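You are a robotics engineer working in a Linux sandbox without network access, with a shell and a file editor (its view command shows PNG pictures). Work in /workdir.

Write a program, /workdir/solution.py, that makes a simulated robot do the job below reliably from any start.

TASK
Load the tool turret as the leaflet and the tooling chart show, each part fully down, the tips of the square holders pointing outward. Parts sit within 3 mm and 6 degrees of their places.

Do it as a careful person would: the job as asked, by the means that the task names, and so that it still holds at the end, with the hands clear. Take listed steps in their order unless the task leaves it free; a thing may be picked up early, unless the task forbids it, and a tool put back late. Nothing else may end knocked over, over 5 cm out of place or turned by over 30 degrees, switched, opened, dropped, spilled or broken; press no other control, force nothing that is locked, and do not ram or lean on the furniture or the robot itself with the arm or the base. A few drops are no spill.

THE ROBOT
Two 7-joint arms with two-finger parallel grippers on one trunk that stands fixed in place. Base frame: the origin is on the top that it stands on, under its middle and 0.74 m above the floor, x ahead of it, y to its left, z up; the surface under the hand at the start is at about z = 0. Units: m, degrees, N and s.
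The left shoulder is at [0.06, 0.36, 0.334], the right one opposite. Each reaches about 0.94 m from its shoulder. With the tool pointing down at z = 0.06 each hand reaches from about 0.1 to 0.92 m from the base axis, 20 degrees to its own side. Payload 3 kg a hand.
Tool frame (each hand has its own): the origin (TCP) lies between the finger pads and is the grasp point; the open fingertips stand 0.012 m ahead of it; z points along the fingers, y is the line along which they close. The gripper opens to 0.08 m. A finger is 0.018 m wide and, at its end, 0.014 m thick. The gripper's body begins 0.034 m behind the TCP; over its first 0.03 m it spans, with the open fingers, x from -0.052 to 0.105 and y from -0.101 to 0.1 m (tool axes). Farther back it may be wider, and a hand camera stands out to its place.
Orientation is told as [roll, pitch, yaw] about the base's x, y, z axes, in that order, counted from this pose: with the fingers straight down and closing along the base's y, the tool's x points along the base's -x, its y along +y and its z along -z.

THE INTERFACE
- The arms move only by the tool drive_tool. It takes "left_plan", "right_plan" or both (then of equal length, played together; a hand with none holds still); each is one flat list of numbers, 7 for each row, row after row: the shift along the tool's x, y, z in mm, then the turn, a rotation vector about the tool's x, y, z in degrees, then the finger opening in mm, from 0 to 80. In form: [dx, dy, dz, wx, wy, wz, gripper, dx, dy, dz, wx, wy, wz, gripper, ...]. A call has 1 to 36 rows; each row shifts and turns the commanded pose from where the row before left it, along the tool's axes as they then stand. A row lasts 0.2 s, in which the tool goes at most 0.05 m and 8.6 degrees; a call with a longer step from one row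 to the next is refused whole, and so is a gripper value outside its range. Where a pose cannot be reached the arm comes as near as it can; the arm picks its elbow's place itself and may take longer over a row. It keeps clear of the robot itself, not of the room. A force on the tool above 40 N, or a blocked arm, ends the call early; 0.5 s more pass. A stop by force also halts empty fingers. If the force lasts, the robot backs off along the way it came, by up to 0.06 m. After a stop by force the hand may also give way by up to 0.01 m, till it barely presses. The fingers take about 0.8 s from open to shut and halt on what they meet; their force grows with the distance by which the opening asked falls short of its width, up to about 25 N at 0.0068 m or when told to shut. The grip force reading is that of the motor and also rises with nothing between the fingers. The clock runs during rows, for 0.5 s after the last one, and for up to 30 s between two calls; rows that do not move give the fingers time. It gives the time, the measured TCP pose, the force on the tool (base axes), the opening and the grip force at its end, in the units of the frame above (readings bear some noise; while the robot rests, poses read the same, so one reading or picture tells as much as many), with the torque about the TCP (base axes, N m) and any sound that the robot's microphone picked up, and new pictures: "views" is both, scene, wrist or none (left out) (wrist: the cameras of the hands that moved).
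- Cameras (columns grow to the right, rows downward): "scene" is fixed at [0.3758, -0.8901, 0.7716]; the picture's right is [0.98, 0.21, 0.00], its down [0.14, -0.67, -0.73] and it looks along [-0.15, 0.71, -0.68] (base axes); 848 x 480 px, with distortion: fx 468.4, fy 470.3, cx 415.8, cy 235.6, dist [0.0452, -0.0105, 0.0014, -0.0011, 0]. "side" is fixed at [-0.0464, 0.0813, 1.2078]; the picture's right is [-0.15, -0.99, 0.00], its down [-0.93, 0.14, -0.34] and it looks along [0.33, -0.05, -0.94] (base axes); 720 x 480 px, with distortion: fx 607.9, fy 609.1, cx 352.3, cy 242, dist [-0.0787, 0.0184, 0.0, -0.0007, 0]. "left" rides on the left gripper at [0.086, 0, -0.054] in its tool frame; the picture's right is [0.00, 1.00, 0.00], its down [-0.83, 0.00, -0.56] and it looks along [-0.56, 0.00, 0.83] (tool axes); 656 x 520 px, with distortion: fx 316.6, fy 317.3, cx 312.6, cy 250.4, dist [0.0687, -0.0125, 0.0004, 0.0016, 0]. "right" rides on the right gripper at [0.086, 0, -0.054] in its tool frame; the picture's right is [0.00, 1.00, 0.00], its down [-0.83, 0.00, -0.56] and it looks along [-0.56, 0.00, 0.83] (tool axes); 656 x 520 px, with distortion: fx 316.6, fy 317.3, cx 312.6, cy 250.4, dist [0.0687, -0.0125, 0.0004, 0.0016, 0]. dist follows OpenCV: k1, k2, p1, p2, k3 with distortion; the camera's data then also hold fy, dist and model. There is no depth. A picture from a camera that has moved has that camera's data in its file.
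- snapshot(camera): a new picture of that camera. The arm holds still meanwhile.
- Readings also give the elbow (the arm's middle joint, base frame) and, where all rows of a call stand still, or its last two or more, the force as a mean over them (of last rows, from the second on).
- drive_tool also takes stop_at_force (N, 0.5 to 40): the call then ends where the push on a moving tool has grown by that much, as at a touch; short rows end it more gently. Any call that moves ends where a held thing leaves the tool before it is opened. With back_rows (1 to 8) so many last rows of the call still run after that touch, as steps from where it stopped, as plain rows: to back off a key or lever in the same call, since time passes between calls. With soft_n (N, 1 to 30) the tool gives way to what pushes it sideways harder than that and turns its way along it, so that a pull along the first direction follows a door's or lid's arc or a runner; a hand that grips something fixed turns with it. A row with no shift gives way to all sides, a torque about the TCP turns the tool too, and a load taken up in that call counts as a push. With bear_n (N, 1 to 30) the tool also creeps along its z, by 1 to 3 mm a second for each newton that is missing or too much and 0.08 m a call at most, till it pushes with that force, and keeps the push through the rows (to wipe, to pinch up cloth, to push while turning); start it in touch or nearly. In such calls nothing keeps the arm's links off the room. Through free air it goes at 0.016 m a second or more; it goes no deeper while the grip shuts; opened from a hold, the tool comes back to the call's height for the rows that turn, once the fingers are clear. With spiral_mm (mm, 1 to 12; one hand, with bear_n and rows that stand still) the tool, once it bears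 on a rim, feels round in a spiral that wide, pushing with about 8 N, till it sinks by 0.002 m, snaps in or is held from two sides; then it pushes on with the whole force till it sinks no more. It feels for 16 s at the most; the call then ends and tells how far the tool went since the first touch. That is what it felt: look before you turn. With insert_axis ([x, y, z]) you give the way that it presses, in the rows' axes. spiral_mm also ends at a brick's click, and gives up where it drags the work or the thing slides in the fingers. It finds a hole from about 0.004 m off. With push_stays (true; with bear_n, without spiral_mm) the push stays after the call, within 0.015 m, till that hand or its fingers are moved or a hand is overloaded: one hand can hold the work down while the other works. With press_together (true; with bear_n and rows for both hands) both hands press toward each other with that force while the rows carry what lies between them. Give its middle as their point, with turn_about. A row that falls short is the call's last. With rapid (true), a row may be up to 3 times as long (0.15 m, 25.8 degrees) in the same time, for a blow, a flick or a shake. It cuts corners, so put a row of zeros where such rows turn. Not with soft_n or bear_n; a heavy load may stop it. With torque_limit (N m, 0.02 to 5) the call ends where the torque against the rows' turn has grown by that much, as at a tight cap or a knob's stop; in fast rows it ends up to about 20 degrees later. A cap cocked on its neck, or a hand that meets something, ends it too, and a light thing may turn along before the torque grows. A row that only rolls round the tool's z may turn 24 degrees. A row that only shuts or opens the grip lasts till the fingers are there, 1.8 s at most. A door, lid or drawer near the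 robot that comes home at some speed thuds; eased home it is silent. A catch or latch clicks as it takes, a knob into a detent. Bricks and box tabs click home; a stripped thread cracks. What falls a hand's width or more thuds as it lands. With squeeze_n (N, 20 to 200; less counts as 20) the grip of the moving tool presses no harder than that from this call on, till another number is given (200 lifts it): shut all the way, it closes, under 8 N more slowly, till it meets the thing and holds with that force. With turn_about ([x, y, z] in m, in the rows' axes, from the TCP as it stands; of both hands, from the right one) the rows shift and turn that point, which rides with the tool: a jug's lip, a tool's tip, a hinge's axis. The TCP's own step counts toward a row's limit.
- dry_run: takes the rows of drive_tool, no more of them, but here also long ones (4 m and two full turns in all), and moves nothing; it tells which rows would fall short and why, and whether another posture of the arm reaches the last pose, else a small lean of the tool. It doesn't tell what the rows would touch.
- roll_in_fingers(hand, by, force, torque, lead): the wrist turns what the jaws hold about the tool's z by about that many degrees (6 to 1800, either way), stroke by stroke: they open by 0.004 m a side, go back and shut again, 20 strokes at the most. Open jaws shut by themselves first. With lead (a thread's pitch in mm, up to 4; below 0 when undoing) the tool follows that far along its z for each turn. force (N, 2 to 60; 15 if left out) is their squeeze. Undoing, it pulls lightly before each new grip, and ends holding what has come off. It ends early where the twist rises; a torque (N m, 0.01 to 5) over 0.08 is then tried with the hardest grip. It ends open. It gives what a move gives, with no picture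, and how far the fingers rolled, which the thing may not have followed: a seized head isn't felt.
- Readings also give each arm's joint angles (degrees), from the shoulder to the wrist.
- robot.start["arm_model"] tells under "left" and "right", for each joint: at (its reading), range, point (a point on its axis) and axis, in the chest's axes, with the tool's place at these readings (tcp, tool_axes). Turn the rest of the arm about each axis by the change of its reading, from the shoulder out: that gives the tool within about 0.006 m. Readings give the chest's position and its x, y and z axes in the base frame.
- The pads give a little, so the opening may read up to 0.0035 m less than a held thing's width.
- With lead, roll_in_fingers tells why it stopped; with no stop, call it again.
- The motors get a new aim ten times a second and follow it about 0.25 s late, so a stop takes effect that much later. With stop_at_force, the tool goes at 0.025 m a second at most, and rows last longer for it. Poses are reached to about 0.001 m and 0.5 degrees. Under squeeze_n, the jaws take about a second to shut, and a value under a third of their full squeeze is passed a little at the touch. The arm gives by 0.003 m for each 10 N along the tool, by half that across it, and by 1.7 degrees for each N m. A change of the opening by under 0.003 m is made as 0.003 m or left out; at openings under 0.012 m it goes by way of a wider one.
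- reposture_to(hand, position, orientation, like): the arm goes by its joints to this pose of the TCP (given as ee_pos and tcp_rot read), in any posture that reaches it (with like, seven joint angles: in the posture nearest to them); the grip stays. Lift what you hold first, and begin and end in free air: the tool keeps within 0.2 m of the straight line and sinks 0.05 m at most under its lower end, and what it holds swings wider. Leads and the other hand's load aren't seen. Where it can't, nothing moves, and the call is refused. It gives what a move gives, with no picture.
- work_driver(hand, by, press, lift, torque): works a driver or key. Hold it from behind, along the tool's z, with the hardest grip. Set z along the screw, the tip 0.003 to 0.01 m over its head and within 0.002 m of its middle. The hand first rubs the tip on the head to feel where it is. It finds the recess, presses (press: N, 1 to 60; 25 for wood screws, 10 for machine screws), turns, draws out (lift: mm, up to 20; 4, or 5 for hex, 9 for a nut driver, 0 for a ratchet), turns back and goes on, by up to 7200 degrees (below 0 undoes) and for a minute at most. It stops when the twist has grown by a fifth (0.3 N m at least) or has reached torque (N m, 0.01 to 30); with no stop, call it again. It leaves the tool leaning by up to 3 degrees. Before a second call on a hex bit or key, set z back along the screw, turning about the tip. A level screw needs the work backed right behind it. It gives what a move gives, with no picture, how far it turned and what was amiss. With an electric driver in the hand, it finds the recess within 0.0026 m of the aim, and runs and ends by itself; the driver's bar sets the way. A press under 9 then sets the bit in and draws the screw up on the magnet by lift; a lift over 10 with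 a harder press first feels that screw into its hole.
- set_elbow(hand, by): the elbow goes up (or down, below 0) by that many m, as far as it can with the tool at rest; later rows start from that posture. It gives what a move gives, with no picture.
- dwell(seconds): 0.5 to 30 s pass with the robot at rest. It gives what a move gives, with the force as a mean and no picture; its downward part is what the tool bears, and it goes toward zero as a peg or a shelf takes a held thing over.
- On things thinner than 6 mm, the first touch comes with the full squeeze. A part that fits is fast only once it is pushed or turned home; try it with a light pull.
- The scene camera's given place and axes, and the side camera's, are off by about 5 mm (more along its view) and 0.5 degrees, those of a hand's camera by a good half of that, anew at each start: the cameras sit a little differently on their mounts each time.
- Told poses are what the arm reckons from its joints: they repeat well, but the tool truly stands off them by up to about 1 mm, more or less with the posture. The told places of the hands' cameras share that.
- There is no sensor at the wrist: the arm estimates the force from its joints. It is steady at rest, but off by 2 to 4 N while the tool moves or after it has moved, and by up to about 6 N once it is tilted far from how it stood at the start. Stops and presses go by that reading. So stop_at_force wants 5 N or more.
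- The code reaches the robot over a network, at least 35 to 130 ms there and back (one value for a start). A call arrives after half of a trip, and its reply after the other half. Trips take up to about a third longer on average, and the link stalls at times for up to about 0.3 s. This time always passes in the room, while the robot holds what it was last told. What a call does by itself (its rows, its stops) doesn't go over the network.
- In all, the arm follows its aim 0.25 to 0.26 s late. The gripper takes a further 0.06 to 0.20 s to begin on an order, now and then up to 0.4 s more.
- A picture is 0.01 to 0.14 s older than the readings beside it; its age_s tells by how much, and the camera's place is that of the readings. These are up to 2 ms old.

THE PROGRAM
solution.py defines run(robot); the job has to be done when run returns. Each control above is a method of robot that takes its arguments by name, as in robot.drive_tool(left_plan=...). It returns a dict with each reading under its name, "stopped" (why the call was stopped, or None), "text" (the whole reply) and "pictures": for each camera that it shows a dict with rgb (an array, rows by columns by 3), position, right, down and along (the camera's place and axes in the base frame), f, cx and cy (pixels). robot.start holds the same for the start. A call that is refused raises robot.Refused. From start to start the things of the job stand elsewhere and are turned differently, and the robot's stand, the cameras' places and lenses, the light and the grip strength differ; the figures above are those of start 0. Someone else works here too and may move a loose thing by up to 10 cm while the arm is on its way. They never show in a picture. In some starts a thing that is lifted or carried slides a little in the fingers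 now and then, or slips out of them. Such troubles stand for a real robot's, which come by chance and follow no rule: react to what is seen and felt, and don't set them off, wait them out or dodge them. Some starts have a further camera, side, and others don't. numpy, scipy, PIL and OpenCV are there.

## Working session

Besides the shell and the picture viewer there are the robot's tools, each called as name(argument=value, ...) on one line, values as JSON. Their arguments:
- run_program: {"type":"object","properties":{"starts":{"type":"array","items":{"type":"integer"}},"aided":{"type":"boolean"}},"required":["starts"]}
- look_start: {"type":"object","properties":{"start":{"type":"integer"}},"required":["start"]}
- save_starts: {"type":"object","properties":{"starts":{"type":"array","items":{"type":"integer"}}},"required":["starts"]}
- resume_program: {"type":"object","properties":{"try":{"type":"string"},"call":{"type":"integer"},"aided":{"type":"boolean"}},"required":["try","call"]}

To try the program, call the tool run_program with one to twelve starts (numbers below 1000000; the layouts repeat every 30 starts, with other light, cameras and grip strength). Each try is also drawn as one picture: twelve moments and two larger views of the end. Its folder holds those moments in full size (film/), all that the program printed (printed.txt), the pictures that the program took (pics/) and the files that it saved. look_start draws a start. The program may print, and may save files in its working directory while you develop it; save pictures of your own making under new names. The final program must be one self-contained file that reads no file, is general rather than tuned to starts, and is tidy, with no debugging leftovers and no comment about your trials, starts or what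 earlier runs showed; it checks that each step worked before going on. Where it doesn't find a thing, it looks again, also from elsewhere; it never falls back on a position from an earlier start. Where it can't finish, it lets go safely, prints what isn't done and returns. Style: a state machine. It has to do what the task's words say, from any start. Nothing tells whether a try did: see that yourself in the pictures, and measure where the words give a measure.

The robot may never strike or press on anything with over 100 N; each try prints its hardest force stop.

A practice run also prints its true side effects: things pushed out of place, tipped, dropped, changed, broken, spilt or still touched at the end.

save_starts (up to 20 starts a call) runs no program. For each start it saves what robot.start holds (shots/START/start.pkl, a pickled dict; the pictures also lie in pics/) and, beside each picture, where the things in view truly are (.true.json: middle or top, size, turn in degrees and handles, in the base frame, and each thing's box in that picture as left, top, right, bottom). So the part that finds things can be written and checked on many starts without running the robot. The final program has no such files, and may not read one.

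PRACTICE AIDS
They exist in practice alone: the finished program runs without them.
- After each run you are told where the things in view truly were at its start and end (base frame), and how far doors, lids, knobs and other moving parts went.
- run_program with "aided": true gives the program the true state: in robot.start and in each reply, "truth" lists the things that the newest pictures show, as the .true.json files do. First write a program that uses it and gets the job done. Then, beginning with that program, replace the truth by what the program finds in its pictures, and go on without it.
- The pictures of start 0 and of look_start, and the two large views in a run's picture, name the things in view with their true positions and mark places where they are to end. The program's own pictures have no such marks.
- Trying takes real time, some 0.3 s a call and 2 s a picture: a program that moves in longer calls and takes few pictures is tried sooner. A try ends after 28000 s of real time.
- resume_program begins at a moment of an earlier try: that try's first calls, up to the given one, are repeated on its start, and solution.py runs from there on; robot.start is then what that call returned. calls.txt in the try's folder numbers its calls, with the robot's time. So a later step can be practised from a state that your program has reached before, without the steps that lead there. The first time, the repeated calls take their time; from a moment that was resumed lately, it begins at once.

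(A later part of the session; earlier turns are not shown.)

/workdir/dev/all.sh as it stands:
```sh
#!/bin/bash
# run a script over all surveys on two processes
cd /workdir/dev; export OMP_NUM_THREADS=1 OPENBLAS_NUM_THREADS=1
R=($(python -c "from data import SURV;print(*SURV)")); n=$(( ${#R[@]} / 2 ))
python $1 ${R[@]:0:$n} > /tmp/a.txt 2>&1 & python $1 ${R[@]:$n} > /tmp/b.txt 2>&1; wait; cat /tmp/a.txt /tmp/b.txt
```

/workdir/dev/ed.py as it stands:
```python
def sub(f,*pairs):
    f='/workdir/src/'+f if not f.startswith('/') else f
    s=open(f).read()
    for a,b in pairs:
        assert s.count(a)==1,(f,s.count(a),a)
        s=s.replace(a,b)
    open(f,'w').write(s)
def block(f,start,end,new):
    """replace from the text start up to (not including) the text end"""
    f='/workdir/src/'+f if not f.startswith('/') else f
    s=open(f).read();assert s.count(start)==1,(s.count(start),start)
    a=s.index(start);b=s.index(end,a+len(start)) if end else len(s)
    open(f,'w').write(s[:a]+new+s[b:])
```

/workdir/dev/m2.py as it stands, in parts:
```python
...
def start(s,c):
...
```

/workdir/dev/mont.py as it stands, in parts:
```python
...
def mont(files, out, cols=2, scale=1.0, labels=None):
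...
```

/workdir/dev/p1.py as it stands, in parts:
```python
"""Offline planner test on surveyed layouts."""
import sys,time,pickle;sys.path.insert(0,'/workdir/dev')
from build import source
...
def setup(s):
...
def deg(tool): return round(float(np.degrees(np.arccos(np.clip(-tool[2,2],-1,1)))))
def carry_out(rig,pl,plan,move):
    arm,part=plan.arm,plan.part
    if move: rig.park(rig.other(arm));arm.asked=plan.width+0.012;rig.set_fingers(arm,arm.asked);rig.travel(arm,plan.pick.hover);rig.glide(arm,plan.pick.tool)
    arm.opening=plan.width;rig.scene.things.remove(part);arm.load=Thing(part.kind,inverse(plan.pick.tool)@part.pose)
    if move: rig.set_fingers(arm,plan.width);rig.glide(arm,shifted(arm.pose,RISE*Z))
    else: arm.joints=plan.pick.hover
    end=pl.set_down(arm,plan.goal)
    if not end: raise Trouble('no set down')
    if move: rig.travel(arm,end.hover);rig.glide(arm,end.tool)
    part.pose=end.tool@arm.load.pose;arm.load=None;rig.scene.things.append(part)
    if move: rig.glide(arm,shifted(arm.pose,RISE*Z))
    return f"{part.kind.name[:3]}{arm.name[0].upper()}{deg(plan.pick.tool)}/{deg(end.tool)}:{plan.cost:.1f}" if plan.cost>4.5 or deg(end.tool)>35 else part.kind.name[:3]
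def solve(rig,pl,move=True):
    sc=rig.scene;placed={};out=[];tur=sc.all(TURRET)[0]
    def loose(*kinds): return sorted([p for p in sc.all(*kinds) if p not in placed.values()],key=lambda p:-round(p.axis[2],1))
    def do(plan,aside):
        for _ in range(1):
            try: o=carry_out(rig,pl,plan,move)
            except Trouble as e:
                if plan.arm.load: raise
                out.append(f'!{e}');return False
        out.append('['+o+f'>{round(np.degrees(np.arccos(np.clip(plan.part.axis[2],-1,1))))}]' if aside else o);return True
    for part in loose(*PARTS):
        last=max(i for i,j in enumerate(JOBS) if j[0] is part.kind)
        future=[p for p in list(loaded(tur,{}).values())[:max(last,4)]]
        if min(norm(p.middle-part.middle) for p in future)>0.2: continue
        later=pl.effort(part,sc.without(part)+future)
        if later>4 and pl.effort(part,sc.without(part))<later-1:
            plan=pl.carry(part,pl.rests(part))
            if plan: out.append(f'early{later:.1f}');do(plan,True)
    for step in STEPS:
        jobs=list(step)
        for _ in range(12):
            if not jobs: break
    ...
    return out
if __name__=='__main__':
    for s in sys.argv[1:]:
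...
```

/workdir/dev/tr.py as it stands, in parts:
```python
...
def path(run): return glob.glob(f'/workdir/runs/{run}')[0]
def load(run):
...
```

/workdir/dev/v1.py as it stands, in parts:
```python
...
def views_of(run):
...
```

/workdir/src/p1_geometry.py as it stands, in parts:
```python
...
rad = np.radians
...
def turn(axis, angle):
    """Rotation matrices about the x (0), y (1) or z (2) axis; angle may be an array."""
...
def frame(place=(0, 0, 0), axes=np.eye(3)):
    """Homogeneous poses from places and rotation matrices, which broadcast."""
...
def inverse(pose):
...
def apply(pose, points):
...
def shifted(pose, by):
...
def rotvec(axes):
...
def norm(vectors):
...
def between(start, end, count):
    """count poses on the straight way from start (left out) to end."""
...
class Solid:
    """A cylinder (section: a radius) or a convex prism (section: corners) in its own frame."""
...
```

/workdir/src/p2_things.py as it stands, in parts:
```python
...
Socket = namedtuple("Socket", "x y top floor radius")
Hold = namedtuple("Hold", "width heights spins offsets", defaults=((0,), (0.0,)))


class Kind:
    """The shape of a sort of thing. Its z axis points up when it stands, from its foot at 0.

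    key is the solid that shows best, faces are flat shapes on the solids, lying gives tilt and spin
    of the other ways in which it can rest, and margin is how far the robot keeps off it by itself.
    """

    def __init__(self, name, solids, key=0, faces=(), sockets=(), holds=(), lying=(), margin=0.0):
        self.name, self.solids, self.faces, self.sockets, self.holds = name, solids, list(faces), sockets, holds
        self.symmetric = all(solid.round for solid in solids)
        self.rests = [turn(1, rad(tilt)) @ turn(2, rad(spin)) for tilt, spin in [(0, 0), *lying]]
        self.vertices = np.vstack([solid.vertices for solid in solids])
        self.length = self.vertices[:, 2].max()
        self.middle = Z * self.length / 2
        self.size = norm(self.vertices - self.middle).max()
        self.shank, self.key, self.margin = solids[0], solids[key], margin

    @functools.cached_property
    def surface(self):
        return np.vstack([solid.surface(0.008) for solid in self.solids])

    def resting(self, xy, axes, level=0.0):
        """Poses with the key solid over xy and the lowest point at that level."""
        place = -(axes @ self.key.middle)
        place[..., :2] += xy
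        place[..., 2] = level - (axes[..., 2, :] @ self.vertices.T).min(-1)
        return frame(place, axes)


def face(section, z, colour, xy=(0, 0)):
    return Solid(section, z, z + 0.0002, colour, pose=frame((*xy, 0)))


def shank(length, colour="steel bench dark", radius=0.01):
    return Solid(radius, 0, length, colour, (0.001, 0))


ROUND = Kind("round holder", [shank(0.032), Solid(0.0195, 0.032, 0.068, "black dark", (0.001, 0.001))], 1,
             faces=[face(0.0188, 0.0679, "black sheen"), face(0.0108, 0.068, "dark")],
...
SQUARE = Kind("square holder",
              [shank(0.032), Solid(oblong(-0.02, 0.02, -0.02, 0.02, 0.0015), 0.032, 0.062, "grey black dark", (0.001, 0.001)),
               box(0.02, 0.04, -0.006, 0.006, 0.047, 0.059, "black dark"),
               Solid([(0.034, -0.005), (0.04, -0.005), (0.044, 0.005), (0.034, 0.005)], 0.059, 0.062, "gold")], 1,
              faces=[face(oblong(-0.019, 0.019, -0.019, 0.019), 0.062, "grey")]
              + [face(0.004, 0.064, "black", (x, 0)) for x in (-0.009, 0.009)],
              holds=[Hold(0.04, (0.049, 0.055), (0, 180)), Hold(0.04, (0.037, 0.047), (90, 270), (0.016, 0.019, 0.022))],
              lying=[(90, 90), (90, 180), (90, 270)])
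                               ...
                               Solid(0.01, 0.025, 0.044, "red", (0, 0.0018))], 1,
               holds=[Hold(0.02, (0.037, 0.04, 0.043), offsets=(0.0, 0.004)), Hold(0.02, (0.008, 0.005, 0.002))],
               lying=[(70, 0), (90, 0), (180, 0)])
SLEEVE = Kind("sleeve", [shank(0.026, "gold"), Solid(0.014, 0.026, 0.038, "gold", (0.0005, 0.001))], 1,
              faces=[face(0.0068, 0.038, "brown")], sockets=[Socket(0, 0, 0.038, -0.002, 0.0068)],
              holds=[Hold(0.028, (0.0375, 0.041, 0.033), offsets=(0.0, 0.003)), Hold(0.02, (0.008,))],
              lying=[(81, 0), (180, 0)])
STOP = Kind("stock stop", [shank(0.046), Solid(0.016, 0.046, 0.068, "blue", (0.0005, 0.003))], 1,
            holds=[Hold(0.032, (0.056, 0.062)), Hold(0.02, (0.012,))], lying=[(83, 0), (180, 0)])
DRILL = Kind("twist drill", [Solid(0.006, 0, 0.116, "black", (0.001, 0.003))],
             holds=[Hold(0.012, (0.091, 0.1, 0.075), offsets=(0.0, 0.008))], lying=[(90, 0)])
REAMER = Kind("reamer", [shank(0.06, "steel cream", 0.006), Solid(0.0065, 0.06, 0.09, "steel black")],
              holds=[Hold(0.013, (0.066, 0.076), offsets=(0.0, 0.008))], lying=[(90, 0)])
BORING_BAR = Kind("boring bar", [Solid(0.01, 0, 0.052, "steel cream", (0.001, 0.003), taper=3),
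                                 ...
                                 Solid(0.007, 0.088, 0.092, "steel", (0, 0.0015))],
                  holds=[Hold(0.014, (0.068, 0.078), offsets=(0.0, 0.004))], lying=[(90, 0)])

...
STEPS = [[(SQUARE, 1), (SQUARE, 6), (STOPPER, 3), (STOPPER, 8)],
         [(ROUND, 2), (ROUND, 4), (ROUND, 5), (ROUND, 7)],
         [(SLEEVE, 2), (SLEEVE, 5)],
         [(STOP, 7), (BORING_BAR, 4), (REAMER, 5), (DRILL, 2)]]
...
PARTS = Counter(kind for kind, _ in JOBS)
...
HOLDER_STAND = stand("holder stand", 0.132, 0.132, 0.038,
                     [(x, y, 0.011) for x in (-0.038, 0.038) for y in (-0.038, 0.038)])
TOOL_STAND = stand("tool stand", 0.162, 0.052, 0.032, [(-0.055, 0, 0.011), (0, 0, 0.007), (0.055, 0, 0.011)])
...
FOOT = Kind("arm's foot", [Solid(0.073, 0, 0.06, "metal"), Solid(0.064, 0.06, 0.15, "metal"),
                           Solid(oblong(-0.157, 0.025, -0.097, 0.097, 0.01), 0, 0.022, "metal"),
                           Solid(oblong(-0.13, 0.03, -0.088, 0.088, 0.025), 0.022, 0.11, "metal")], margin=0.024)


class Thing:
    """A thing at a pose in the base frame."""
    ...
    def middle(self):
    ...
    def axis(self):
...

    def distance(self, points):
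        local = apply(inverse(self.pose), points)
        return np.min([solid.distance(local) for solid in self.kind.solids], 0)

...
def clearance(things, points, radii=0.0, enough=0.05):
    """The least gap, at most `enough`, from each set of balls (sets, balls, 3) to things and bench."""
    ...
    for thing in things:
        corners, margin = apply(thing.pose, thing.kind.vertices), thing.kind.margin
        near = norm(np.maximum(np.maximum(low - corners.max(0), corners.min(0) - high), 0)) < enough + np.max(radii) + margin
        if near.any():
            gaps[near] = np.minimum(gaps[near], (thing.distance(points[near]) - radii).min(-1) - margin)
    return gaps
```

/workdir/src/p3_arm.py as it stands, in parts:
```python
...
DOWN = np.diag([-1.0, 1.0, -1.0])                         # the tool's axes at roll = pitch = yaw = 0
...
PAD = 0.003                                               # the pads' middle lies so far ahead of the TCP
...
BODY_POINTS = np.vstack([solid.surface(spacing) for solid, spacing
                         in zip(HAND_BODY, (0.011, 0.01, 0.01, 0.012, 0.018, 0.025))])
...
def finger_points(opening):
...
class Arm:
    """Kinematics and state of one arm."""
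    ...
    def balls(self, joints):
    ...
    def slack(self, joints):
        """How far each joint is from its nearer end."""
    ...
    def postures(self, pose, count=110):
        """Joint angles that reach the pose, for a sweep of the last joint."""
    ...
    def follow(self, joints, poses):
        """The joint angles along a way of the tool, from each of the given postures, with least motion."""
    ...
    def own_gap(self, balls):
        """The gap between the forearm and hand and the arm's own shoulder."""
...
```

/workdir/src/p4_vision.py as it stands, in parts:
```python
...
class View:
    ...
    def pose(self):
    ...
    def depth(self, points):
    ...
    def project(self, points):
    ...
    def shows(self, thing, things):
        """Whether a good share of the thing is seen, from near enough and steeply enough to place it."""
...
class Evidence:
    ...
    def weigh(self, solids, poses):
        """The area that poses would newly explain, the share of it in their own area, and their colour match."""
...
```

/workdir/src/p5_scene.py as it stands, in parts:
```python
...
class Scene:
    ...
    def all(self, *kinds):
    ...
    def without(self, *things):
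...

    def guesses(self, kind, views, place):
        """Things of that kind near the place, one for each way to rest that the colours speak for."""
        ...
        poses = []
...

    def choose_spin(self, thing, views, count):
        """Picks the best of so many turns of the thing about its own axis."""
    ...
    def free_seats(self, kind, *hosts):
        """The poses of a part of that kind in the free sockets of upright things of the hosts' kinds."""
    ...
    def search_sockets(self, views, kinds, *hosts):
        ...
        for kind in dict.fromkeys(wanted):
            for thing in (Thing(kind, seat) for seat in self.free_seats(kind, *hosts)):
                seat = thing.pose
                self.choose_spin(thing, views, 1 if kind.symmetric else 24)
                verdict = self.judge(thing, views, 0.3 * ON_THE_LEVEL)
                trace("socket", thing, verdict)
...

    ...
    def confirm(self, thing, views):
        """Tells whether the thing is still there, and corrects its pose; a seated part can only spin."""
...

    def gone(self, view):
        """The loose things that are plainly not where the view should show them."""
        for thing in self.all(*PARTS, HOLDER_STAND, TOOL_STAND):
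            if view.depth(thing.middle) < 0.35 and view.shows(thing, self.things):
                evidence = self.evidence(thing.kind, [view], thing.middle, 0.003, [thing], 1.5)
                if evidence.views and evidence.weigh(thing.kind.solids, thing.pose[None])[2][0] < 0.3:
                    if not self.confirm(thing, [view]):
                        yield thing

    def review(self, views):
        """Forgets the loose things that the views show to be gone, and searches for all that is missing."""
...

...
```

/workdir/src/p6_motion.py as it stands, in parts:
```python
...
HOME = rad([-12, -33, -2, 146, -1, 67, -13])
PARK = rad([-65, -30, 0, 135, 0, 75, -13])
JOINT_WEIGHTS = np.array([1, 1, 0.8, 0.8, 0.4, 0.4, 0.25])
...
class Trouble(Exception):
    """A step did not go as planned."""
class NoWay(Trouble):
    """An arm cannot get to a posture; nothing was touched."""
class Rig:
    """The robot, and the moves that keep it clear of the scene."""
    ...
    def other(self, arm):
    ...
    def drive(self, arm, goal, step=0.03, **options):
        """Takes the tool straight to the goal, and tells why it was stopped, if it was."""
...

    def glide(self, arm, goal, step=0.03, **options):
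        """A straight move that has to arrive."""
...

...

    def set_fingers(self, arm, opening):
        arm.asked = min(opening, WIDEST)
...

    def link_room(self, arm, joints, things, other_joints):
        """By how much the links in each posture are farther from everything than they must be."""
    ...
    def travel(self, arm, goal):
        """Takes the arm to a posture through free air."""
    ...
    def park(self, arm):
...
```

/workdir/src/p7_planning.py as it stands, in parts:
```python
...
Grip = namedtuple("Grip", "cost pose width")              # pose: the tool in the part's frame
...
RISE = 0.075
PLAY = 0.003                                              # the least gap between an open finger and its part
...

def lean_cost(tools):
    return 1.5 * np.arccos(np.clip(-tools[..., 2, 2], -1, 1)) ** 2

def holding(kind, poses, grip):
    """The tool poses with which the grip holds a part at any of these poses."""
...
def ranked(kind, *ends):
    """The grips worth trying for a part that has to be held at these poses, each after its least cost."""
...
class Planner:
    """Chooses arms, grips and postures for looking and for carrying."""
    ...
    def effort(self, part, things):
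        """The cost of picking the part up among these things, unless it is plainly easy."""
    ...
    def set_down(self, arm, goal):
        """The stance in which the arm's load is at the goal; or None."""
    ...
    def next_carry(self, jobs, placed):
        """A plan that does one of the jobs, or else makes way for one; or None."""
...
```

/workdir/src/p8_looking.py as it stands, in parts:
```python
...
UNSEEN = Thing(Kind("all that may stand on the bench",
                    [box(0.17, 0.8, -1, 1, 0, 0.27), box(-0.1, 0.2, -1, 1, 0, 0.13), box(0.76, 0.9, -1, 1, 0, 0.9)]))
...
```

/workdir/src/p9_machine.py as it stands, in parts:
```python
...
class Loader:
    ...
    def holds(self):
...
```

```bash
cd /workdir/dev; cat > /tmp/e.py <<'E'
import sys;sys.path.insert(0,'/workdir/dev')
from ed import *
sub('p5_scene.py',('''            for thing in (Thing(kind, seat) for seat in self.free_seats(kind, *hosts)):
                seat = thing.pose
                self.choose_spin(thing, views, 1 if kind.symmetric else 24)
''','''            for seat in self.free_seats(kind, *hosts):
                thing = Thing(kind, seat)
                if self.match(thing, views) < 0.45:
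                    continue
                self.choose_spin(thing, views, 1 if kind.symmetric else 24)
'''),('''    def guesses(self''','''    def match(self, thing, views):
        """The share of the thing's area in the views that has its colours; 1 if none shows it."""
        evidence = self.evidence(thing.kind, views, thing.middle, 0.003, [thing])
        return evidence.weigh(thing.kind.solids, thing.pose[None])[2][0] if evidence.views else 1

    def guesses(self'''))
block('p5_scene.py','    def gone(','    def review(','''    def gone(self, view):
        """The loose things that are plainly not where the view should show them."""
        return [thing for thing in self.all(*PARTS, HOLDER_STAND, TOOL_STAND)
                if view.depth(thing.middle) < 0.35 and view.shows(thing, self.things)
                and self.match(thing, [view]) < 0.3 and not self.confirm(thing, [view])]

''')
block('p6_motion.py','    def glide(','    def set_fingers(','''    def feel(self, arm, goal, step, force):
        """A straight move that ends at a touch. The force reading drifts, so a stop has to repeat."""
        for attempt in range(4):
            before = arm.pose
            stopped = self.drive(arm, goal, step, stop_at_force=force)
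            if not stopped or norm(arm.pose[:3, 3] - goal[:3, 3]) < 0.004 or "left the tool" in stopped:
                break
            if attempt and norm(arm.pose[:3, 3] - before[:3, 3]) < 0.002:
                break
        return stopped

    def glide(self, arm, goal, step=0.03, force=None):
        """A straight move that has to arrive."""
        stopped = self.feel(arm, goal, step, force) if force else self.drive(arm, goal, step)
        if norm(arm.pose[:3, 3] - goal[:3, 3]) > 0.003:
            if stopped:
                raise Trouble(f"the {arm.name} hand was stopped on its way")
            arm.barred.append(arm.joints)
            raise NoWay(f"the {arm.name} hand does not reach")

    def rise(self, arm, height, step=0.015):
        """Lifts the tool by that much, or as far as the arm follows freely."""
        poses = between(arm.pose, shifted(arm.pose, height * Z), 8)
        way = arm.follow(arm.joints, poses)
        room = self.link_room(arm, way, self.scene.things, self.other(arm).joints)
        free = np.cumprod((arm.slack(way).min(1) > rad(1)) & (room > min(room[0], 0) - 0.004)).sum()
        if free:
            self.drive(arm, poses[free - 1], step)

''')
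E
python /tmp/e.py; cat fake.py; ./all.sh p1.py | cut -c1-250
```

```text
"""Kinematic stand-in for the robot, for planner tests."""
import pickle, numpy as np
class Fake:
    class Refused(Exception): pass
    def __init__(s,S,G):
        s.G=G; s.start=pickle.load(open(f'/workdir/shots/{S}/start.pkl','rb')); s.state={k:v for k,v in s.start.items() if k!='pictures'}
        s.arms={h:G['Arm'](h,s.start) for h in('left','right')}; s.calls=[]
    def _set(s,h,q):
        G=s.G;a=s.arms[h];T=a.tool(q);s.state[h+'_joint angles']=np.degrees(q);s.state[h+'_ee_pos']=T[:3,3]
        s.state[h+'_tcp_rot']=G['Rotation'].from_matrix(T[:3,:3]@G['DOWN']).as_euler('xyz',True);a.read(s.state);return dict(s.state,stopped=None)
    def reposture_to(s,hand,position,orientation,like):
        s.calls.append(('post',hand,np.round(like).astype(int)));return s._set(hand,np.radians(like))
    def drive_tool(s,left_plan=None,right_plan=None,**kw):
        h='left' if left_plan else 'right';rows=np.reshape(left_plan or right_plan,(-1,7));a=s.arms[h];T=a.pose;P=[]
        for r in rows: T=T@s.G['twist'](np.r_[r[:3]/1000,np.radians(r[3:6])]);P.append(T)
        s.state[h+'_width']=rows[-1,6]/1000;s.calls.append(('drive',h,len(rows)));return s._set(h,a.follow(a.joints,P)[-1])
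    def snapshot(s,camera): s.calls.append(('snap',camera))
1 36s 159 squ squ red red rou rou rou rou sle sle sto bor rea twi
13 13s 49 earlyinf [rou>0] squ red red STUCK [('square holder', array([ 0.125, -0.542,  0.02 ]), np.float64(0.0))] [6]
15 32s 175 early4.4 [squ>0] squ squ red red rou rou rou [rouL15/90:12.7>0] rouL15/15:4.6 sle sleR45/45:7.9 sto bor rea twi
22 27s 131 squ squ red redR17/60:5.8 rou rou rou rou sle sle bor rea twi STUCK [('stock stop', array([ 0.079, -0.471,  0.034]), np.float64(1.0))] [7]
23 47s 191 squ squ redR45/45:6.8 [redL19/0:6.0>180] [redL60/30:5.2>90] [red>70] redL25/45:6.0 rou rou rou rou sleL45/45:5.4 sle sto bor rea twi
25 27s 159 squ squ red redL17/60:13.2 rou rou rou rou sle sle sto bor rea twi
27 54s 182 red redL30/30:6.8 [squ>0] squ [squ>90] [squL30/60:6.2>0] squ rou rou rou rou sle sle sto bor rea twi
28 25s 150 squ squ red redL28/45:7.0 rou rou rou rou sle sle sto bor rea twi
3 30s 156 squL45/45:6.5 squL30/30:4.5 red [red>180] [redL60/30:5.1>90] redL30/60:8.2 rou rou rou rouR60/60:6.9 sle sle bor rea twi STUCK [('stock stop', array([ 0.166, -0.269,  0.014]), np.float64(0.12))] [7]
4 18s 91 squL15/15:4.7 squ red red rou rou rou rou sle STUCK [('sleeve', array([0.213, 0.382, 0.02 ]), np.float64(0.99))] [5]
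7 23s 149 earlyinf [sle>0] squ squ red redR29/75:9.5 rou rou rou rou sle sle sto bor rea twi
8 10s 28 squ red red STUCK [('square holder', array([ 0.256, -0.117,  0.031]), np.float64(1.0))] [6]
10 26s 158 squ squ red red rou rou rou rou sle sle sto bor rea twi
11 50s 203 earlyinf [sto>0] red red [squ>0] squR15/15:4.6 [squL15/15:5.1>0] squ rou rou rou rou sle sle sto bor rea twi
12 27s 166 squ squ red red rou rou rou rouR45/45:4.5 sle sle sto bor rea twi
14 37s 165 squ squ red redR45/45:8.0 rou rou rou rou sle sle stoR45/45:3.5 bor rea twi
2 31s 163 earlyinf [squ>0] squR45/45:7.1 squ red red rou rou rou rou sle sle sto bor rea twi
0 26s 157 squ squ red red rou rou rou rou sle sleL45/45:10.1 stoR45/45:3.9 bor rea twi
5 31s 135 squ squ red redL30/30:4.8 rou rou rou rou sle sle sto bor rea twi
6 21s 146 squ squL30/30:5.8 red red rou rou rou rou sle sle sto bor rea twi
9 30s 150 squ red red [squR15/15:5.7>0] squ rou rou rou rou sle sleR45/45:6.4 sto bor rea twi
16 34s 156 squ red red [squ>0] squ rou rou rou rou sleR45/45:7.0 sle sto bor rea twi
17 26s 145 squL45/45:6.2 squ red redL15/15:5.0 rou rou rou rou sleR45/45:6.6 sle sto bor rea twi
18 28s 164 squL45/45:9.1 squ red redL45/45:6.2 rou rou rou rou sle sle sto bor rea twi
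19 32s 163 squ red red [squ>0] squ rou rou rou rou sle sle sto bor rea twi
20 22s 138 squ squ red red rou rou rou rou sleR30/30:6.0 sle sto bor reaR45/45:3.4 twi
21 38s 166 earlyinf [redR15/15:4.6>0] squ red red [squL15/15:5.3>0] squ rou rou rou rouL30/30:4.6 sle sle sto bor rea twi
24 30s 158 squL30/30:5.6 red red [squ>0] squ rou rou rou rou sle sle stoR60/60:6.2 bor rea twi
26 37s 191 earlyinf [rou>0] earlyinf [sleR15/15:7.6>0] squR15/15:5.8 squ red red rou rou rou rou sle sle sto bor rea twi
29 32s 154 squ squ red red rou rou rouL30/30:5.1 rou sle sle sto bor rea twi
```

```bash
cd /workdir/dev; cat > why.py <<'E'
import sys;sys.path.insert(0,'/workdir/dev')
from p1 import *
def why(s,kind,xy):
    rig,pl=setup(s);sc=rig.scene;part=min(sc.all(kind),key=lambda p:norm(p.middle[:2]-xy));things=sc.without(part)
    print('==',s,kind.name,part.middle,part.axis,'x',part.pose[:3,0],'effort',pl.effort(part,things))
    P=apply(part.pose,kind.surface);print('  near',[(t.kind.name,round(t.distance(P).min()*1000)) for t in things if t.distance(P).min()<0.07])
    rows=[]
    for b,g in ranked(kind,part.pose):
        tools=holding(kind,part.pose,g.pose);tools=tools[tools[:,2,2]<0.05]
        for t in tools:
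            gaps=[min(clearance(things,apply(shifted(t,h*Z),pts)[None])[0]-least for h in(0,0.02,RISE)) for pts,least in((finger_points(g.width+2*PLAY),0.0012),(BODY_POINTS,0.006))]
            if min(gaps)<-0.02: continue
            for a in rig.arms:
                q=a.postures(t,40)
                if len(q):
                    rm=rig.link_room(a,q,things,PARK);k=rm.argmax();B=a.balls(q[k:k+1])
                    rows.append((min(*gaps,rm[k]),gaps[0],gaps[1],rm[k],a.own_gap(B)[0],a.name,deg(t),g.width,np.round(g.pose[:3,3]*1000),np.round(np.degrees(q[k]))))
    rows.sort(key=lambda r:-r[0])
    for r in rows[:5]: print('  ',np.round(np.array(r[:5])*1000,1),*r[5:])
for a in sys.argv[1:]:
    {'13':lambda:why(13,SQUARE,(0.125,-0.542)),'22':lambda:why(22,STOP,(0,0)),'3':lambda:why(3,STOP,(0,0)),'4':lambda:why(4,SLEEVE,(0.213,0.382)),'8':lambda:why(8,SQUARE,(0.256,-0.117))}[a]()
E
export OMP_NUM_THREADS=1 OPENBLAS_NUM_THREADS=1; python why.py 13 22 3 > /tmp/a.txt & python why.py 4 8 > /tmp/b.txt; wait; cat /tmp/a.txt /tmp/b.txt
```

```text
== 13 square holder [ 0.125 -0.542  0.02 ] [-0.848 -0.53   0.   ] x [-0.53   0.848  0.   ] effort inf
  near [("arm's foot", 59), ('holder stand', 29), ('round holder', 33)]
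   [-3.3  8.2 -3.3 21.8 89. ] right 75 0.04 [ -0. -23.  50.] [ -35.  -96. -128.  149.  -52.   88.   77.]
   [-3.4  5.3 -3.4 58.  78.4] right 60 0.04 [ -0. -24.  50.] [141. -39. 125. 157.  65.  87. -16.]
   [-4.5  5.3 -4.5 55.  79.6] right 60 0.04 [ -0. -20.  50.] [  42.  -23. -152.  161.   32.   53.   10.]
   [-6.3  8.2 -6.3 18.8 90.4] right 75 0.04 [ -0. -20.  50.] [-89.  32. -17. 150.  46.  80.  -7.]
   [-8.3  3.2 -8.3 68.  67.1] right 45 0.04 [ -0. -24.  49.] [ -16.   37.  -69.  165.   74.   77. -192.]
== 22 stock stop [ 0.079 -0.471  0.034] [0. 0. 1.] x [ 1.    -0.008  0.   ] effort inf
  near [("arm's foot", 5)]
   [-2.9 -2.9  3.   0.  56.4] right 90 0.032 [ 3.  0. 62.] [  25.  -89. -125.  139.  -46.  127.   60.]
   [-4.9 -4.9 10.7 35.8 57.5] right 75 0.032 [ 3.  0. 57.] [-127.   42.   45.  153.  -34.   86.   26.]
   [-4.9 -4.9 16.7 41.8 54.1] right 75 0.032 [ 3.  0. 63.] [  22.  -78. -120.  149.  -52.  115.   52.]
   [-6.  -2.9 -3.  -6.  59.9] right 90 0.032 [ 3.  0. 56.] [  33.  -78. -128.  140.  -44.  118.   52.]
   [-6.1 -6.1 11.1 44.4 42.4] right 60 0.032 [ 3.  0. 58.] [  18.  -63. -115.  159.  -57.   97.   43.]
== 3 stock stop [ 0.166 -0.269  0.014] [0.755 0.644 0.122] x [ 0.093  0.079 -0.993] effort inf
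  near [("arm's foot", 32), ('holder stand', 56), ('square holder', 40)]
   [-0.4  6.5 -0.4  3.8 23.4] right 7 0.032 [ 3.  0. 62.] [   7.   14.   19.  169. -162.   10.  -32.]
   [-2.2  5.8 -0.3 -2.2 17.8] right 7 0.032 [ 3.  0. 56.] [   6.   14.   20.  170. -163.   10.  -32.]
   [ -2.5  -2.5  -0.1   2.  212.5] left 17 0.032 [ 3.  0. 56.] [ 99.  43. -19. 114.  -6.  17. -49.]
   [-2.5 -2.5 -0.1  2.8 17. ] right 17 0.032 [ 3.  0. 56.] [ -97.  -15.  143.  171. -139.   10.  -32.]
   [ -3.2  -1.8  -3.2   4.6 206.8] left 17 0.032 [ 3.  0. 62.] [ 92.  41. -13. 114. -18.  17. -41.]
== 4 sleeve [0.213 0.382 0.02 ] [-0.161 -0.011  0.987] x [0.982 0.098 0.162] effort inf
  near [("arm's foot", 65), ('holder stand', 31), ('tool stand', 0), ('square holder', 46)]
   [ 1.5  1.5  2.  26.5 43.1] left 7 0.028 [-1.  0. 44.] [ -16.   13.  -12.  166. -147.   -9.  -41.]
   [ 0.8  0.8  2.  25.8 44.6] left 7 0.028 [-1.  0. 40.] [ -17.   14.  -14.  167. -141.   -8.  -49.]
   [ 0.5  0.5  7.5 26.7 46.5] left 9 0.028 [-4.  0. 44.] [ -38.   14.    6.  165. -153.   -8.  -24.]
   [ 0.4  0.4  7.7 25.  47.1] left 8 0.028 [-4.  0. 44.] [ 22.  11.   4. 173. 123.  -6.  60.]
   [ 0.3  0.3  5.3 22.3 44.9] left 8 0.028 [-1.  0. 44.] [ 26.  11.   1. 173. 123.  -5.  60.]
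== 8 square holder [ 0.256 -0.117  0.031] [0. 0. 1.] x [ 0.36  -0.933  0.   ] effort inf
  near [('turret', 3), ('holder stand', 53), ('round holder', 60), ('round holder', 22)]
   [ -1.6  -1.6  10.   68.  200.7] left 0 0.04 [ -0. -19.  50.] [ 89.  27. -17. 132.  20.  23.  77.]
   [ -1.6  -1.6  10.   68.  101.4] right 0 0.04 [ -0. -19.  50.] [118.  14. -47. 166.  66.  11. -16.]
   [ -1.6  -1.6  10.   68.  198.2] left 0 0.04 [ -0. -19.  50.] [  84.   26.  -13.  133.   15.   22. -100.]
   [-1.6 -1.6 10.  68.  98.1] right 0 0.04 [ -0. -19.  50.] [ 131.   19.  -58.  165.   74.   17. -201.]
   [ -2.9  -2.9  -0.   65.8 179.9] left 0 0.04 [ -0. -19.  40.] [ 44.  30.  22. 131. -28.  23. 111.]
```

```bash
cd /workdir/dev; python - <<'E'
from v1 import *
ims=[]
for run,p in(('008_start13',(0.125,-0.542,0.02)),('008_start22',(0.079,-0.471,0.034)),('008_start4',(0.213,0.382,0.02)),('008_start8',(0.256,-0.117,0.031))):
    arms,V,T=views_of(run);p=np.array(p)
    V=[v for v in V if v.depth(p)>0 and v.open[tuple(np.clip(v.project(p),0,v.size-1).astype(int))[::-1]]];V.sort(key=lambda v:norm(v.pose[:3,3]-p))
    for v in V[:2]:
        u,w=np.clip(v.project(p),100,v.size-100).astype(int);im=cv2.resize(v.rgb[w-100:w+100,u-100:u+100,::-1],None,fx=2,fy=2,interpolation=2);ims.append((255*(im/255.)**0.7).astype(np.uint8))
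mont(ims,'/workdir/view/a.png',4)
E
```

```text
(no output)
```

View /workdir/view/a.png

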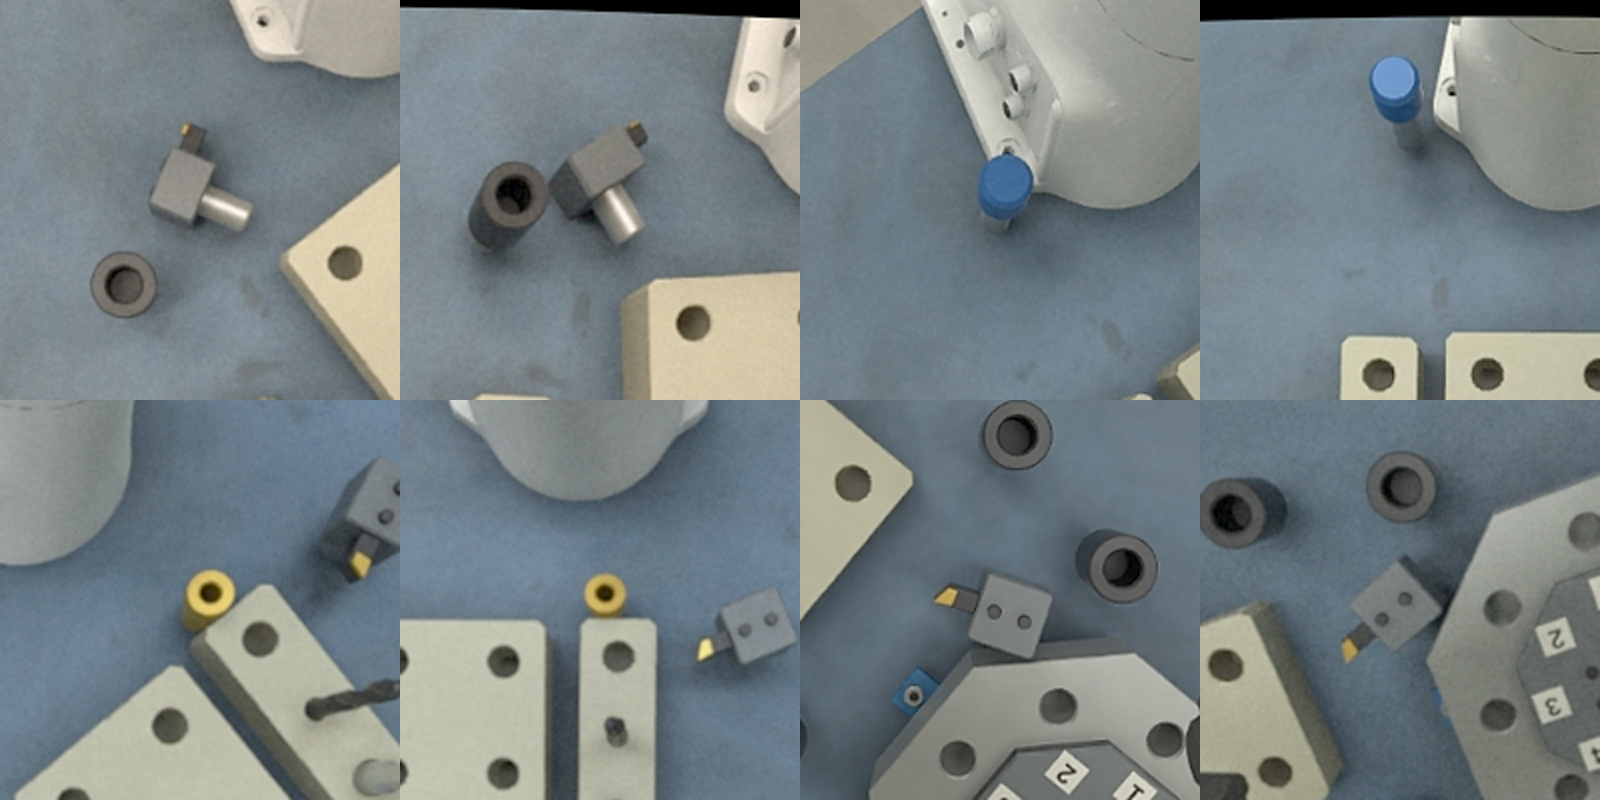

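```bash
cd /workdir/dev; cat > x_dry.py <<'E'

def run(robot):
    import pickle
    rig=Rig(robot);pl=Planner(rig);sc=rig.scene;sc.things.append(UNSEEN)
    for arm in rig.arms: rig.rise(arm,max(0.34-arm.pose[2,3],0.001),0.03)
    left,right=rig.arms;out=[]
    rig.park(left)
    FOOT.margin=0
    def probe(arm,foot,phi,lean,roll,z):
        d=np.array([np.cos(phi),np.sin(phi),0]);far=0.16 if roll%180==0 else 0.25
        tool=frame(foot+d*far+z*Z,turn(2,phi)@turn(1,rad(lean))@turn(2,rad(roll))@DOWN)
        high=shifted(tool,(0.3-z)*Z)
        for q in sorted(arm.postures(tool,40),key=lambda q:norm((q-HOME)*JOINT_WEIGHTS))[:40]:
            way=arm.follow(q,list(between(tool,shifted(tool,-0.07*d),5)));up=arm.follow(q,list(between(tool,high,12)))
            if min(arm.slack(way).min(),arm.slack(up).min())>rad(2) and rig.room(arm,up[-1:])[0]>0 and arm.own_gap(arm.balls(way[:1]))[0]>0.01: break
        else: return
        try: rig.travel(arm,up[-1])
        except Trouble as e: return
        way=np.concatenate([arm.pose[None],between(arm.pose,tool,4),between(tool,shifted(tool,-0.096*d),32)]);st=inverse(way[:-1])@way[1:]
        rows=np.c_[st[:,:3,3]*1000,np.degrees(rotvec(st[:,:3,:3])),np.full(36,38)]
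        r=robot.dry_run(**{f'{arm.name}_plan':rows.ravel().tolist()});out.append((arm.name,phi,lean,roll,z,way[1:],arm.joints,r['text']))
        if len(out)<3: print(r['text'],[k for k in r])
    rig.set_fingers(right,0.038)
    for phi in(-90,-60,0,45):
        for lean,roll,z in((60,180,0.06),(60,0,0.06),(30,180,0.06),(30,0,0.06),(30,180,0.02),(0,180,0.02),(0,0,0.02),(0,90,0.02),(0,270,0.02)):
            probe(right,right.shoulder*(1,1,0),rad(phi),lean,roll,z)
    rig.travel(right,PARK);rig.set_fingers(left,0.038)
    for phi in(45,90):
        for lean,roll,z in((30,180,0.06),(30,0,0.02),(0,180,0.02),(0,0,0.02),(0,90,0.02),(0,270,0.02)):
            probe(left,right.shoulder*(1,1,0),rad(phi),lean,roll,z)
    pickle.dump(out,open('dry.pkl','wb'));print(len(out))
def trace(*a): pass
E
python build.py final x_dry.py
```

```text
1888 lines
```

run_program(starts=[22], aided=true)

```text
start 22: the program ran to its end; ended at 40 s after 22 calls; force stops 0; side effects: none; picture: runs/015_start22/film.png
truly, at the start (base frame, m): round tool holder middle [0.254, 0.038, 0.034], turned 67.0 degrees; round tool holder middle [0.438, 0.007, 0.034], turned -41.0 degrees; round tool holder middle [0.237, -0.21, 0.034], turned 120.0 degrees; round tool holder middle [0.126, -0.089, 0.034], turned -163.0 degrees; square tool holder middle [0.422, 0.111, 0.033], turned -48.0 degrees; square tool holder middle [0.449, -0.569, 0.033], turned 139.0 degrees; blanking stopper middle [0.174, 0.219, 0.022], turned -40.0 degrees; blanking stopper middle [0.364, -0.265, 0.016], turned 162.0 degrees; reducing sleeve middle [0.464, 0.378, 0.019], turned 171.0 degrees; reducing sleeve middle [0.316, -0.526, 0.02], turned 99.0 degrees; twist drill middle [0.338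, 0.328, 0.062], turned -91.0 degrees; reamer middle [0.312, -0.488, 0.049], turned -91.0 degrees; boring bar middle [0.393, 0.327, 0.05], turned -91.0 degrees; stock stop middle [0.079, -0.471, 0.034], turned -79.0 degrees; leaflet middle [0.626, -0.081, 0.133], turned -83.0 degrees; tooling chart middle [0.64, -0.53, 0.133], turned -97.0 degrees
truly, at the end (base frame, m): round tool holder middle [0.254, 0.038, 0.034], turned 67.0 degrees; round tool holder middle [0.438, 0.007, 0.034], turned -41.0 degrees; round tool holder middle [0.237, -0.21, 0.034], turned 120.0 degrees; round tool holder middle [0.126, -0.089, 0.034], turned -163.0 degrees; square tool holder middle [0.422, 0.111, 0.033], turned -48.0 degrees; square tool holder middle [0.449, -0.569, 0.033], turned 139.0 degrees; blanking stopper middle [0.174, 0.219, 0.022], turned -40.0 degrees; blanking stopper middle [0.364, -0.265, 0.016], turned 162.0 degrees; reducing sleeve middle [0.464, 0.378, 0.019], turned 171.0 degrees; reducing sleeve middle [0.316, -0.526, 0.02], turned 99.0 degrees; twist drill middle [0.338, 0.328, 0.062], turned -91.0 degrees; reamer middle [0.312, -0.488, 0.049], turned -91.0 degrees; boring bar middle [0.393, 0.327, 0.05], turned -91.0 degrees
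right hand would fall short: row 24, 25, 26, 27, 28, 29, 30, 31, 32, 33, 34, 35, 36 (row 24: the arm would meet the robot's body; short by 0.004 m and 0.0 degrees; no clear posture reaches the last pose from here) ['stopped', 'text', 'right hand would fall short', 'truth', 'pictures']
right hand would fall short: row 24, 25, 26, 27, 28, 29, 30, 31, 32, 33, 34, 35, 36 (row 24: the arm would meet the robot's body; short by 0.004 m and 0.0 degrees; no clear posture reaches the last pose from here) ['stopped', 'text', 'right hand would fall short', 'truth', 'pictures']
4
```

```bash
cd /workdir/dev; cat > dry.py <<'E'
from lk import *
import re
out=pickle.load(open(f'/workdir/runs/{sys.argv[1]}/dry.pkl','rb'));foot=Thing(FOOT,frame((0.06,-0.36,0)));st=pickle.load(open('/workdir/shots/0/start.pkl','rb'))
for name,phi,lean,roll,z,way,q,text in out:
    m=re.search(r'\(row (\d+): ([^;]*); short by ([\d.]+) m and ([\d.]+)',text)
    if not m: print(name,np.degrees(phi),lean,roll,z,text[:80]);continue
    k=int(m[1])-1;P=way[k];arm=Arm(name,st);J=arm.follow(q,way[:k+1])[-1];B=arm.balls(J)
    def near(pts): W=apply(P,pts);d=foot.distance(W);i=d.argmin();r=np.hypot(*(W[:,:2]-(0.06,-0.36)).T);return f'{d[i]*1000:.0f} at z{W[i,2]*1000:.0f} r{r.min()*1000:.0f}'
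    print(name,round(np.degrees(phi)),lean,roll,z,'row',k+1,m[2][-22:],m[3],m[4],'| tcp r %.0f'%(1000*norm(P[:2,3]-(0.06,-0.36))),'fingers',near(finger_points(0.038)),'body',near(BODY_POINTS),'own %.0f'%(arm.own_gap(B)*1000))
E
python dry.py 015_start22
```

```text
right -90 60 180 0.06 row 24  meet the robot's body 0.004 0.0 | tcp r 100 fingers -3 at z62 r87 body 29 at z127 r111 own 50
right -90 60 0 0.06 row 24  meet the robot's body 0.004 0.0 | tcp r 100 fingers -3 at z62 r87 body 30 at z97 r91 own 28
left 90 30 180 0.06 row 17  meet the robot's body 0.005 0.0 | tcp r 121 fingers 19 at z54 r109 body 16 at z124 r97 own 198
left 90 0 90 0.02 row 21  meet the robot's body 0.005 0.0 | tcp r 199 fingers 61 at z47 r153 body 7 at z105 r95 own 178
```

```bash
cd /workdir/dev; cat > /tmp/e.py <<'E'
import sys;sys.path.insert(0,'/workdir/dev')
from ed import *
sub('p2_things.py',
('''Hold = namedtuple("Hold", "width heights spins offsets", defaults=((0,), (0.0,)))
''','''Hold = namedtuple("Hold", "width heights offsets ways", defaults=((0.0,), (np.eye(3),)))
CROSSWISE, ENDWISE = turn(2, np.pi / 2), turn(0, np.pi / 2)   # the fingers close along the part's x or z, not its y
'''),
('''    of the other ways in which it can rest, and margin is how far the robot keeps off it by itself.''','''    of the other ways in which it can rest, and guards are zones that the robot will not enter.'''),
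('lying=(), margin=0.0):','lying=(), guards=()):'),
('self.shank, self.key, self.margin = solids[0], solids[key], margin','self.shank, self.key, self.guards = solids[0], solids[key], list(guards)'),
('''holds=[Hold(0.04, (0.049, 0.055), (0, 180)), Hold(0.04, (0.037, 0.047), (90, 270), (0.016, 0.019, 0.022))],''',
 '''holds=[Hold(0.04, (0.049, 0.055, 0.06), (0.0, 0.008)), Hold(0.04, (0.037, 0.047, 0.056), (0.016, 0.019, 0.022), [CROSSWISE]),
                     Hold(0.012, (0.053, 0.059), (0.032,)), Hold(0.064, (0.032,), ways=[ENDWISE])],'''),
('Hold(0.02, (0.037, 0.04, 0.043), offsets=(0.0, 0.004)), Hold(0.02, (0.008, 0.005, 0.002))],','''Hold(0.02, (0.037, 0.04, 0.043), (0.0, 0.004)), Hold(0.02, (0.008, 0.005, 0.002)),
                      Hold(0.044, (0.022,), ways=[ENDWISE])],'''),
('Hold(0.028, (0.0375, 0.041, 0.033), offsets=(0.0, 0.003)), Hold(0.02, (0.008,))],','Hold(0.028, (0.0375, 0.041, 0.033), (0.0, 0.003)), Hold(0.02, (0.008,)), Hold(0.038, (0.019,), ways=[ENDWISE])],'),
('holds=[Hold(0.032, (0.056, 0.062)), Hold(0.02, (0.012,))], lying=[(83, 0), (180, 0)])','''holds=[Hold(0.032, (0.056, 0.062), (0.0, 0.004)), Hold(0.02, (0.012,)), Hold(0.068, (0.034,), ways=[ENDWISE])],
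            lying=[(83, 0), (180, 0)])'''),
('(0.091, 0.1, 0.075), offsets=','(0.091, 0.1, 0.075), '),('(0.066, 0.076), offsets=','(0.066, 0.076), '),('(0.068, 0.078), offsets=','(0.068, 0.078), '),
('0.022, 0.11, "metal")], margin=0.024)','0.022, 0.11, "metal")],\n            guards=[Solid(0.094, 0, 0.17)])'),
('''    def distance(self, points):
        local = apply(inverse(self.pose), points)
        return np.min([solid.distance(local) for solid in self.kind.solids], 0)''','''    def distance(self, points, guarded=False):
        local = apply(inverse(self.pose), points)
        return np.min([solid.distance(local) for solid in self.kind.solids + self.kind.guards * guarded], 0)'''),
('''        corners, margin = apply(thing.pose, thing.kind.vertices), thing.kind.margin
''','''        corners = apply(thing.pose, np.vstack([solid.vertices for solid in thing.kind.solids + thing.kind.guards]))
'''),(' < enough + np.max(radii) + margin',' < enough + np.max(radii)'),
('(thing.distance(points[near]) - radii).min(-1) - margin)','(thing.distance(points[near], True) - radii).min(-1))'))
block('p7_planning.py','@functools.cache\ndef grips','def lean_cost','''@functools.cache
def grips(kind):
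    """The ways to hold a part of that kind: both pads meet it, and nothing else of the hand does."""
    shape, found = Thing(kind), []
    for hold in kind.holds:
        offsets = sorted({sign * offset for offset in hold.offsets for sign in (1, -1)})
        pads = np.array([[(x, y, z) for x in (-0.006, 0, 0.006) for z in (-0.003, 0.003, 0.009)]
                         for y in (-hold.width / 2, hold.width / 2)])
        for height, offset, way, tilt in itertools.product(hold.heights, offsets, hold.ways, rad(np.arange(-180, 180, 15))):
            for flip in range(1 if kind.symmetric else 2):
                pose = frame(height * Z, way) @ frame(offset * X, turn(1, tilt) @ DOWN @ turn(2, flip * np.pi)) @ frame(-PAD * Z)
                if (offset * np.sin(tilt) > -1e-6 and not (kind.symmetric and way is ENDWISE and tilt)
                        and shape.distance(apply(pose, pads)).min(1).max() < 0.001
                        and shape.distance(apply(pose, BODY_POINTS)).min() > 0.004
                        and shape.distance(apply(pose, finger_points(hold.width + 0.002))).min() > 0.0009):
                    cost = 0.25 * hold.heights.index(height) + 80 * abs(offset) + 2 * (way is ENDWISE)
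                    found.append(Grip(cost, pose, hold.width))
    return found


''')
block('/workdir/dev/p1.py','def solve(','if __name__','''def solve(rig,pl,move=True):
    sc=rig.scene;out=[]
    for _ in range(40):
        placed=sc.placed();jobs=next(filter(None,[[j for j in st if j not in placed] for st in STEPS]),None)
        if not jobs: return out
        plan=pl.next_carry(jobs,placed)
        if not plan: return out+[f'STUCK {[(p.kind.name,p.middle,round(p.axis[2],2)) for p in sc.all(*[j[0] for j in jobs]) if p not in placed.values()]} {[j[1] for j in jobs]}']
        try: o=carry_out(rig,pl,plan,move)
        except Trouble as e:
            if plan.arm.load: return out+['TROUBLE',e]
            out.append(f'!{e}');continue
        out.append(o if plan.job else '['+o+f'>{round(np.degrees(np.arccos(np.clip(plan.part.axis[2],-1,1))))}]')
    return out+['LOOP']
''')
sub('/workdir/dev/p1.py',('''    end=pl.set_down(arm,plan.goal)
    if not end: raise Trouble('no set down')
    if move: rig.travel(arm,end.hover);rig.glide(arm,end.tool)
''','''    for k in range(4):
        end=pl.set_down(arm,plan.goal)
        if not end or k==3: raise Trouble('no set down %d'%k)
        try: rig.travel(arm,end.hover);break
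        except NoWay: pass
    rig.glide(arm,end.tool)
'''),('''if plan.cost>4.5 or deg(end.tool)>35 else part.kind.name[:3]''','''+f'w{plan.width*1000:.0f}'*(part.kind.holds[0].width!=plan.width)+'!'*k if plan.cost>5.5 or deg(end.tool)>45 or k or part.kind.holds[0].width!=plan.width else part.kind.name[:3]'''))
E
python /tmp/e.py; python -c "
from p1 import *
for k in PARTS: print(k.name,Counter(g.width for g in grips(k)))"
export OMP_NUM_THREADS=1 OPENBLAS_NUM_THREADS=1; python p1.py 13 22 3 > /tmp/a.txt & python p1.py 4 8 27 > /tmp/b.txt; wait; cat /tmp/a.txt /tmp/b.txt
```

```text
square holder Counter({0.04: 458, 0.012: 22})
red stopper Counter({0.02: 124, 0.044: 1})
round holder Counter({0.039: 51, 0.02: 15})
sleeve Counter({0.028: 117, 0.02: 24, 0.038: 1})
stock stop Counter({0.032: 70, 0.02: 17, 0.068: 1})
boring bar Counter({0.014: 68})
reamer Counter({0.013: 72})
twist drill Counter({0.012: 95})
13 42s 161 [rou>0] squ red red squR60/30:9.6 rou rou rou rou sle sle sto bor rea twi
22 33s 144 squ squ red redR17/60:5.8 rou rou rou rou sle sle bor rea twi stoR60/60:6.8
3 40s 154 squ squ red [red>180] [red>90] redL30/60:8.2 rou rou rou rouR60/60:6.8 sle sle bor rea twi STUCK [('stock stop', array([ 0.166, -0.269,  0.014]), np.float64(0.12))] [7]
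4 25s 92 squ squ red red rou rou rou rou sle STUCK [('sleeve', array([0.213, 0.382, 0.02 ]), np.float64(0.99))] [5]
8 28s 145 squ squL0/0:3.8w12 red red rou rou rou rou sle sle sto bor rea twi
27 51s 165 squ red redL45/45:10.8 [squ>90] squL30/60:9.9 rou rou rou rou sle sle sto bor rea twi
```

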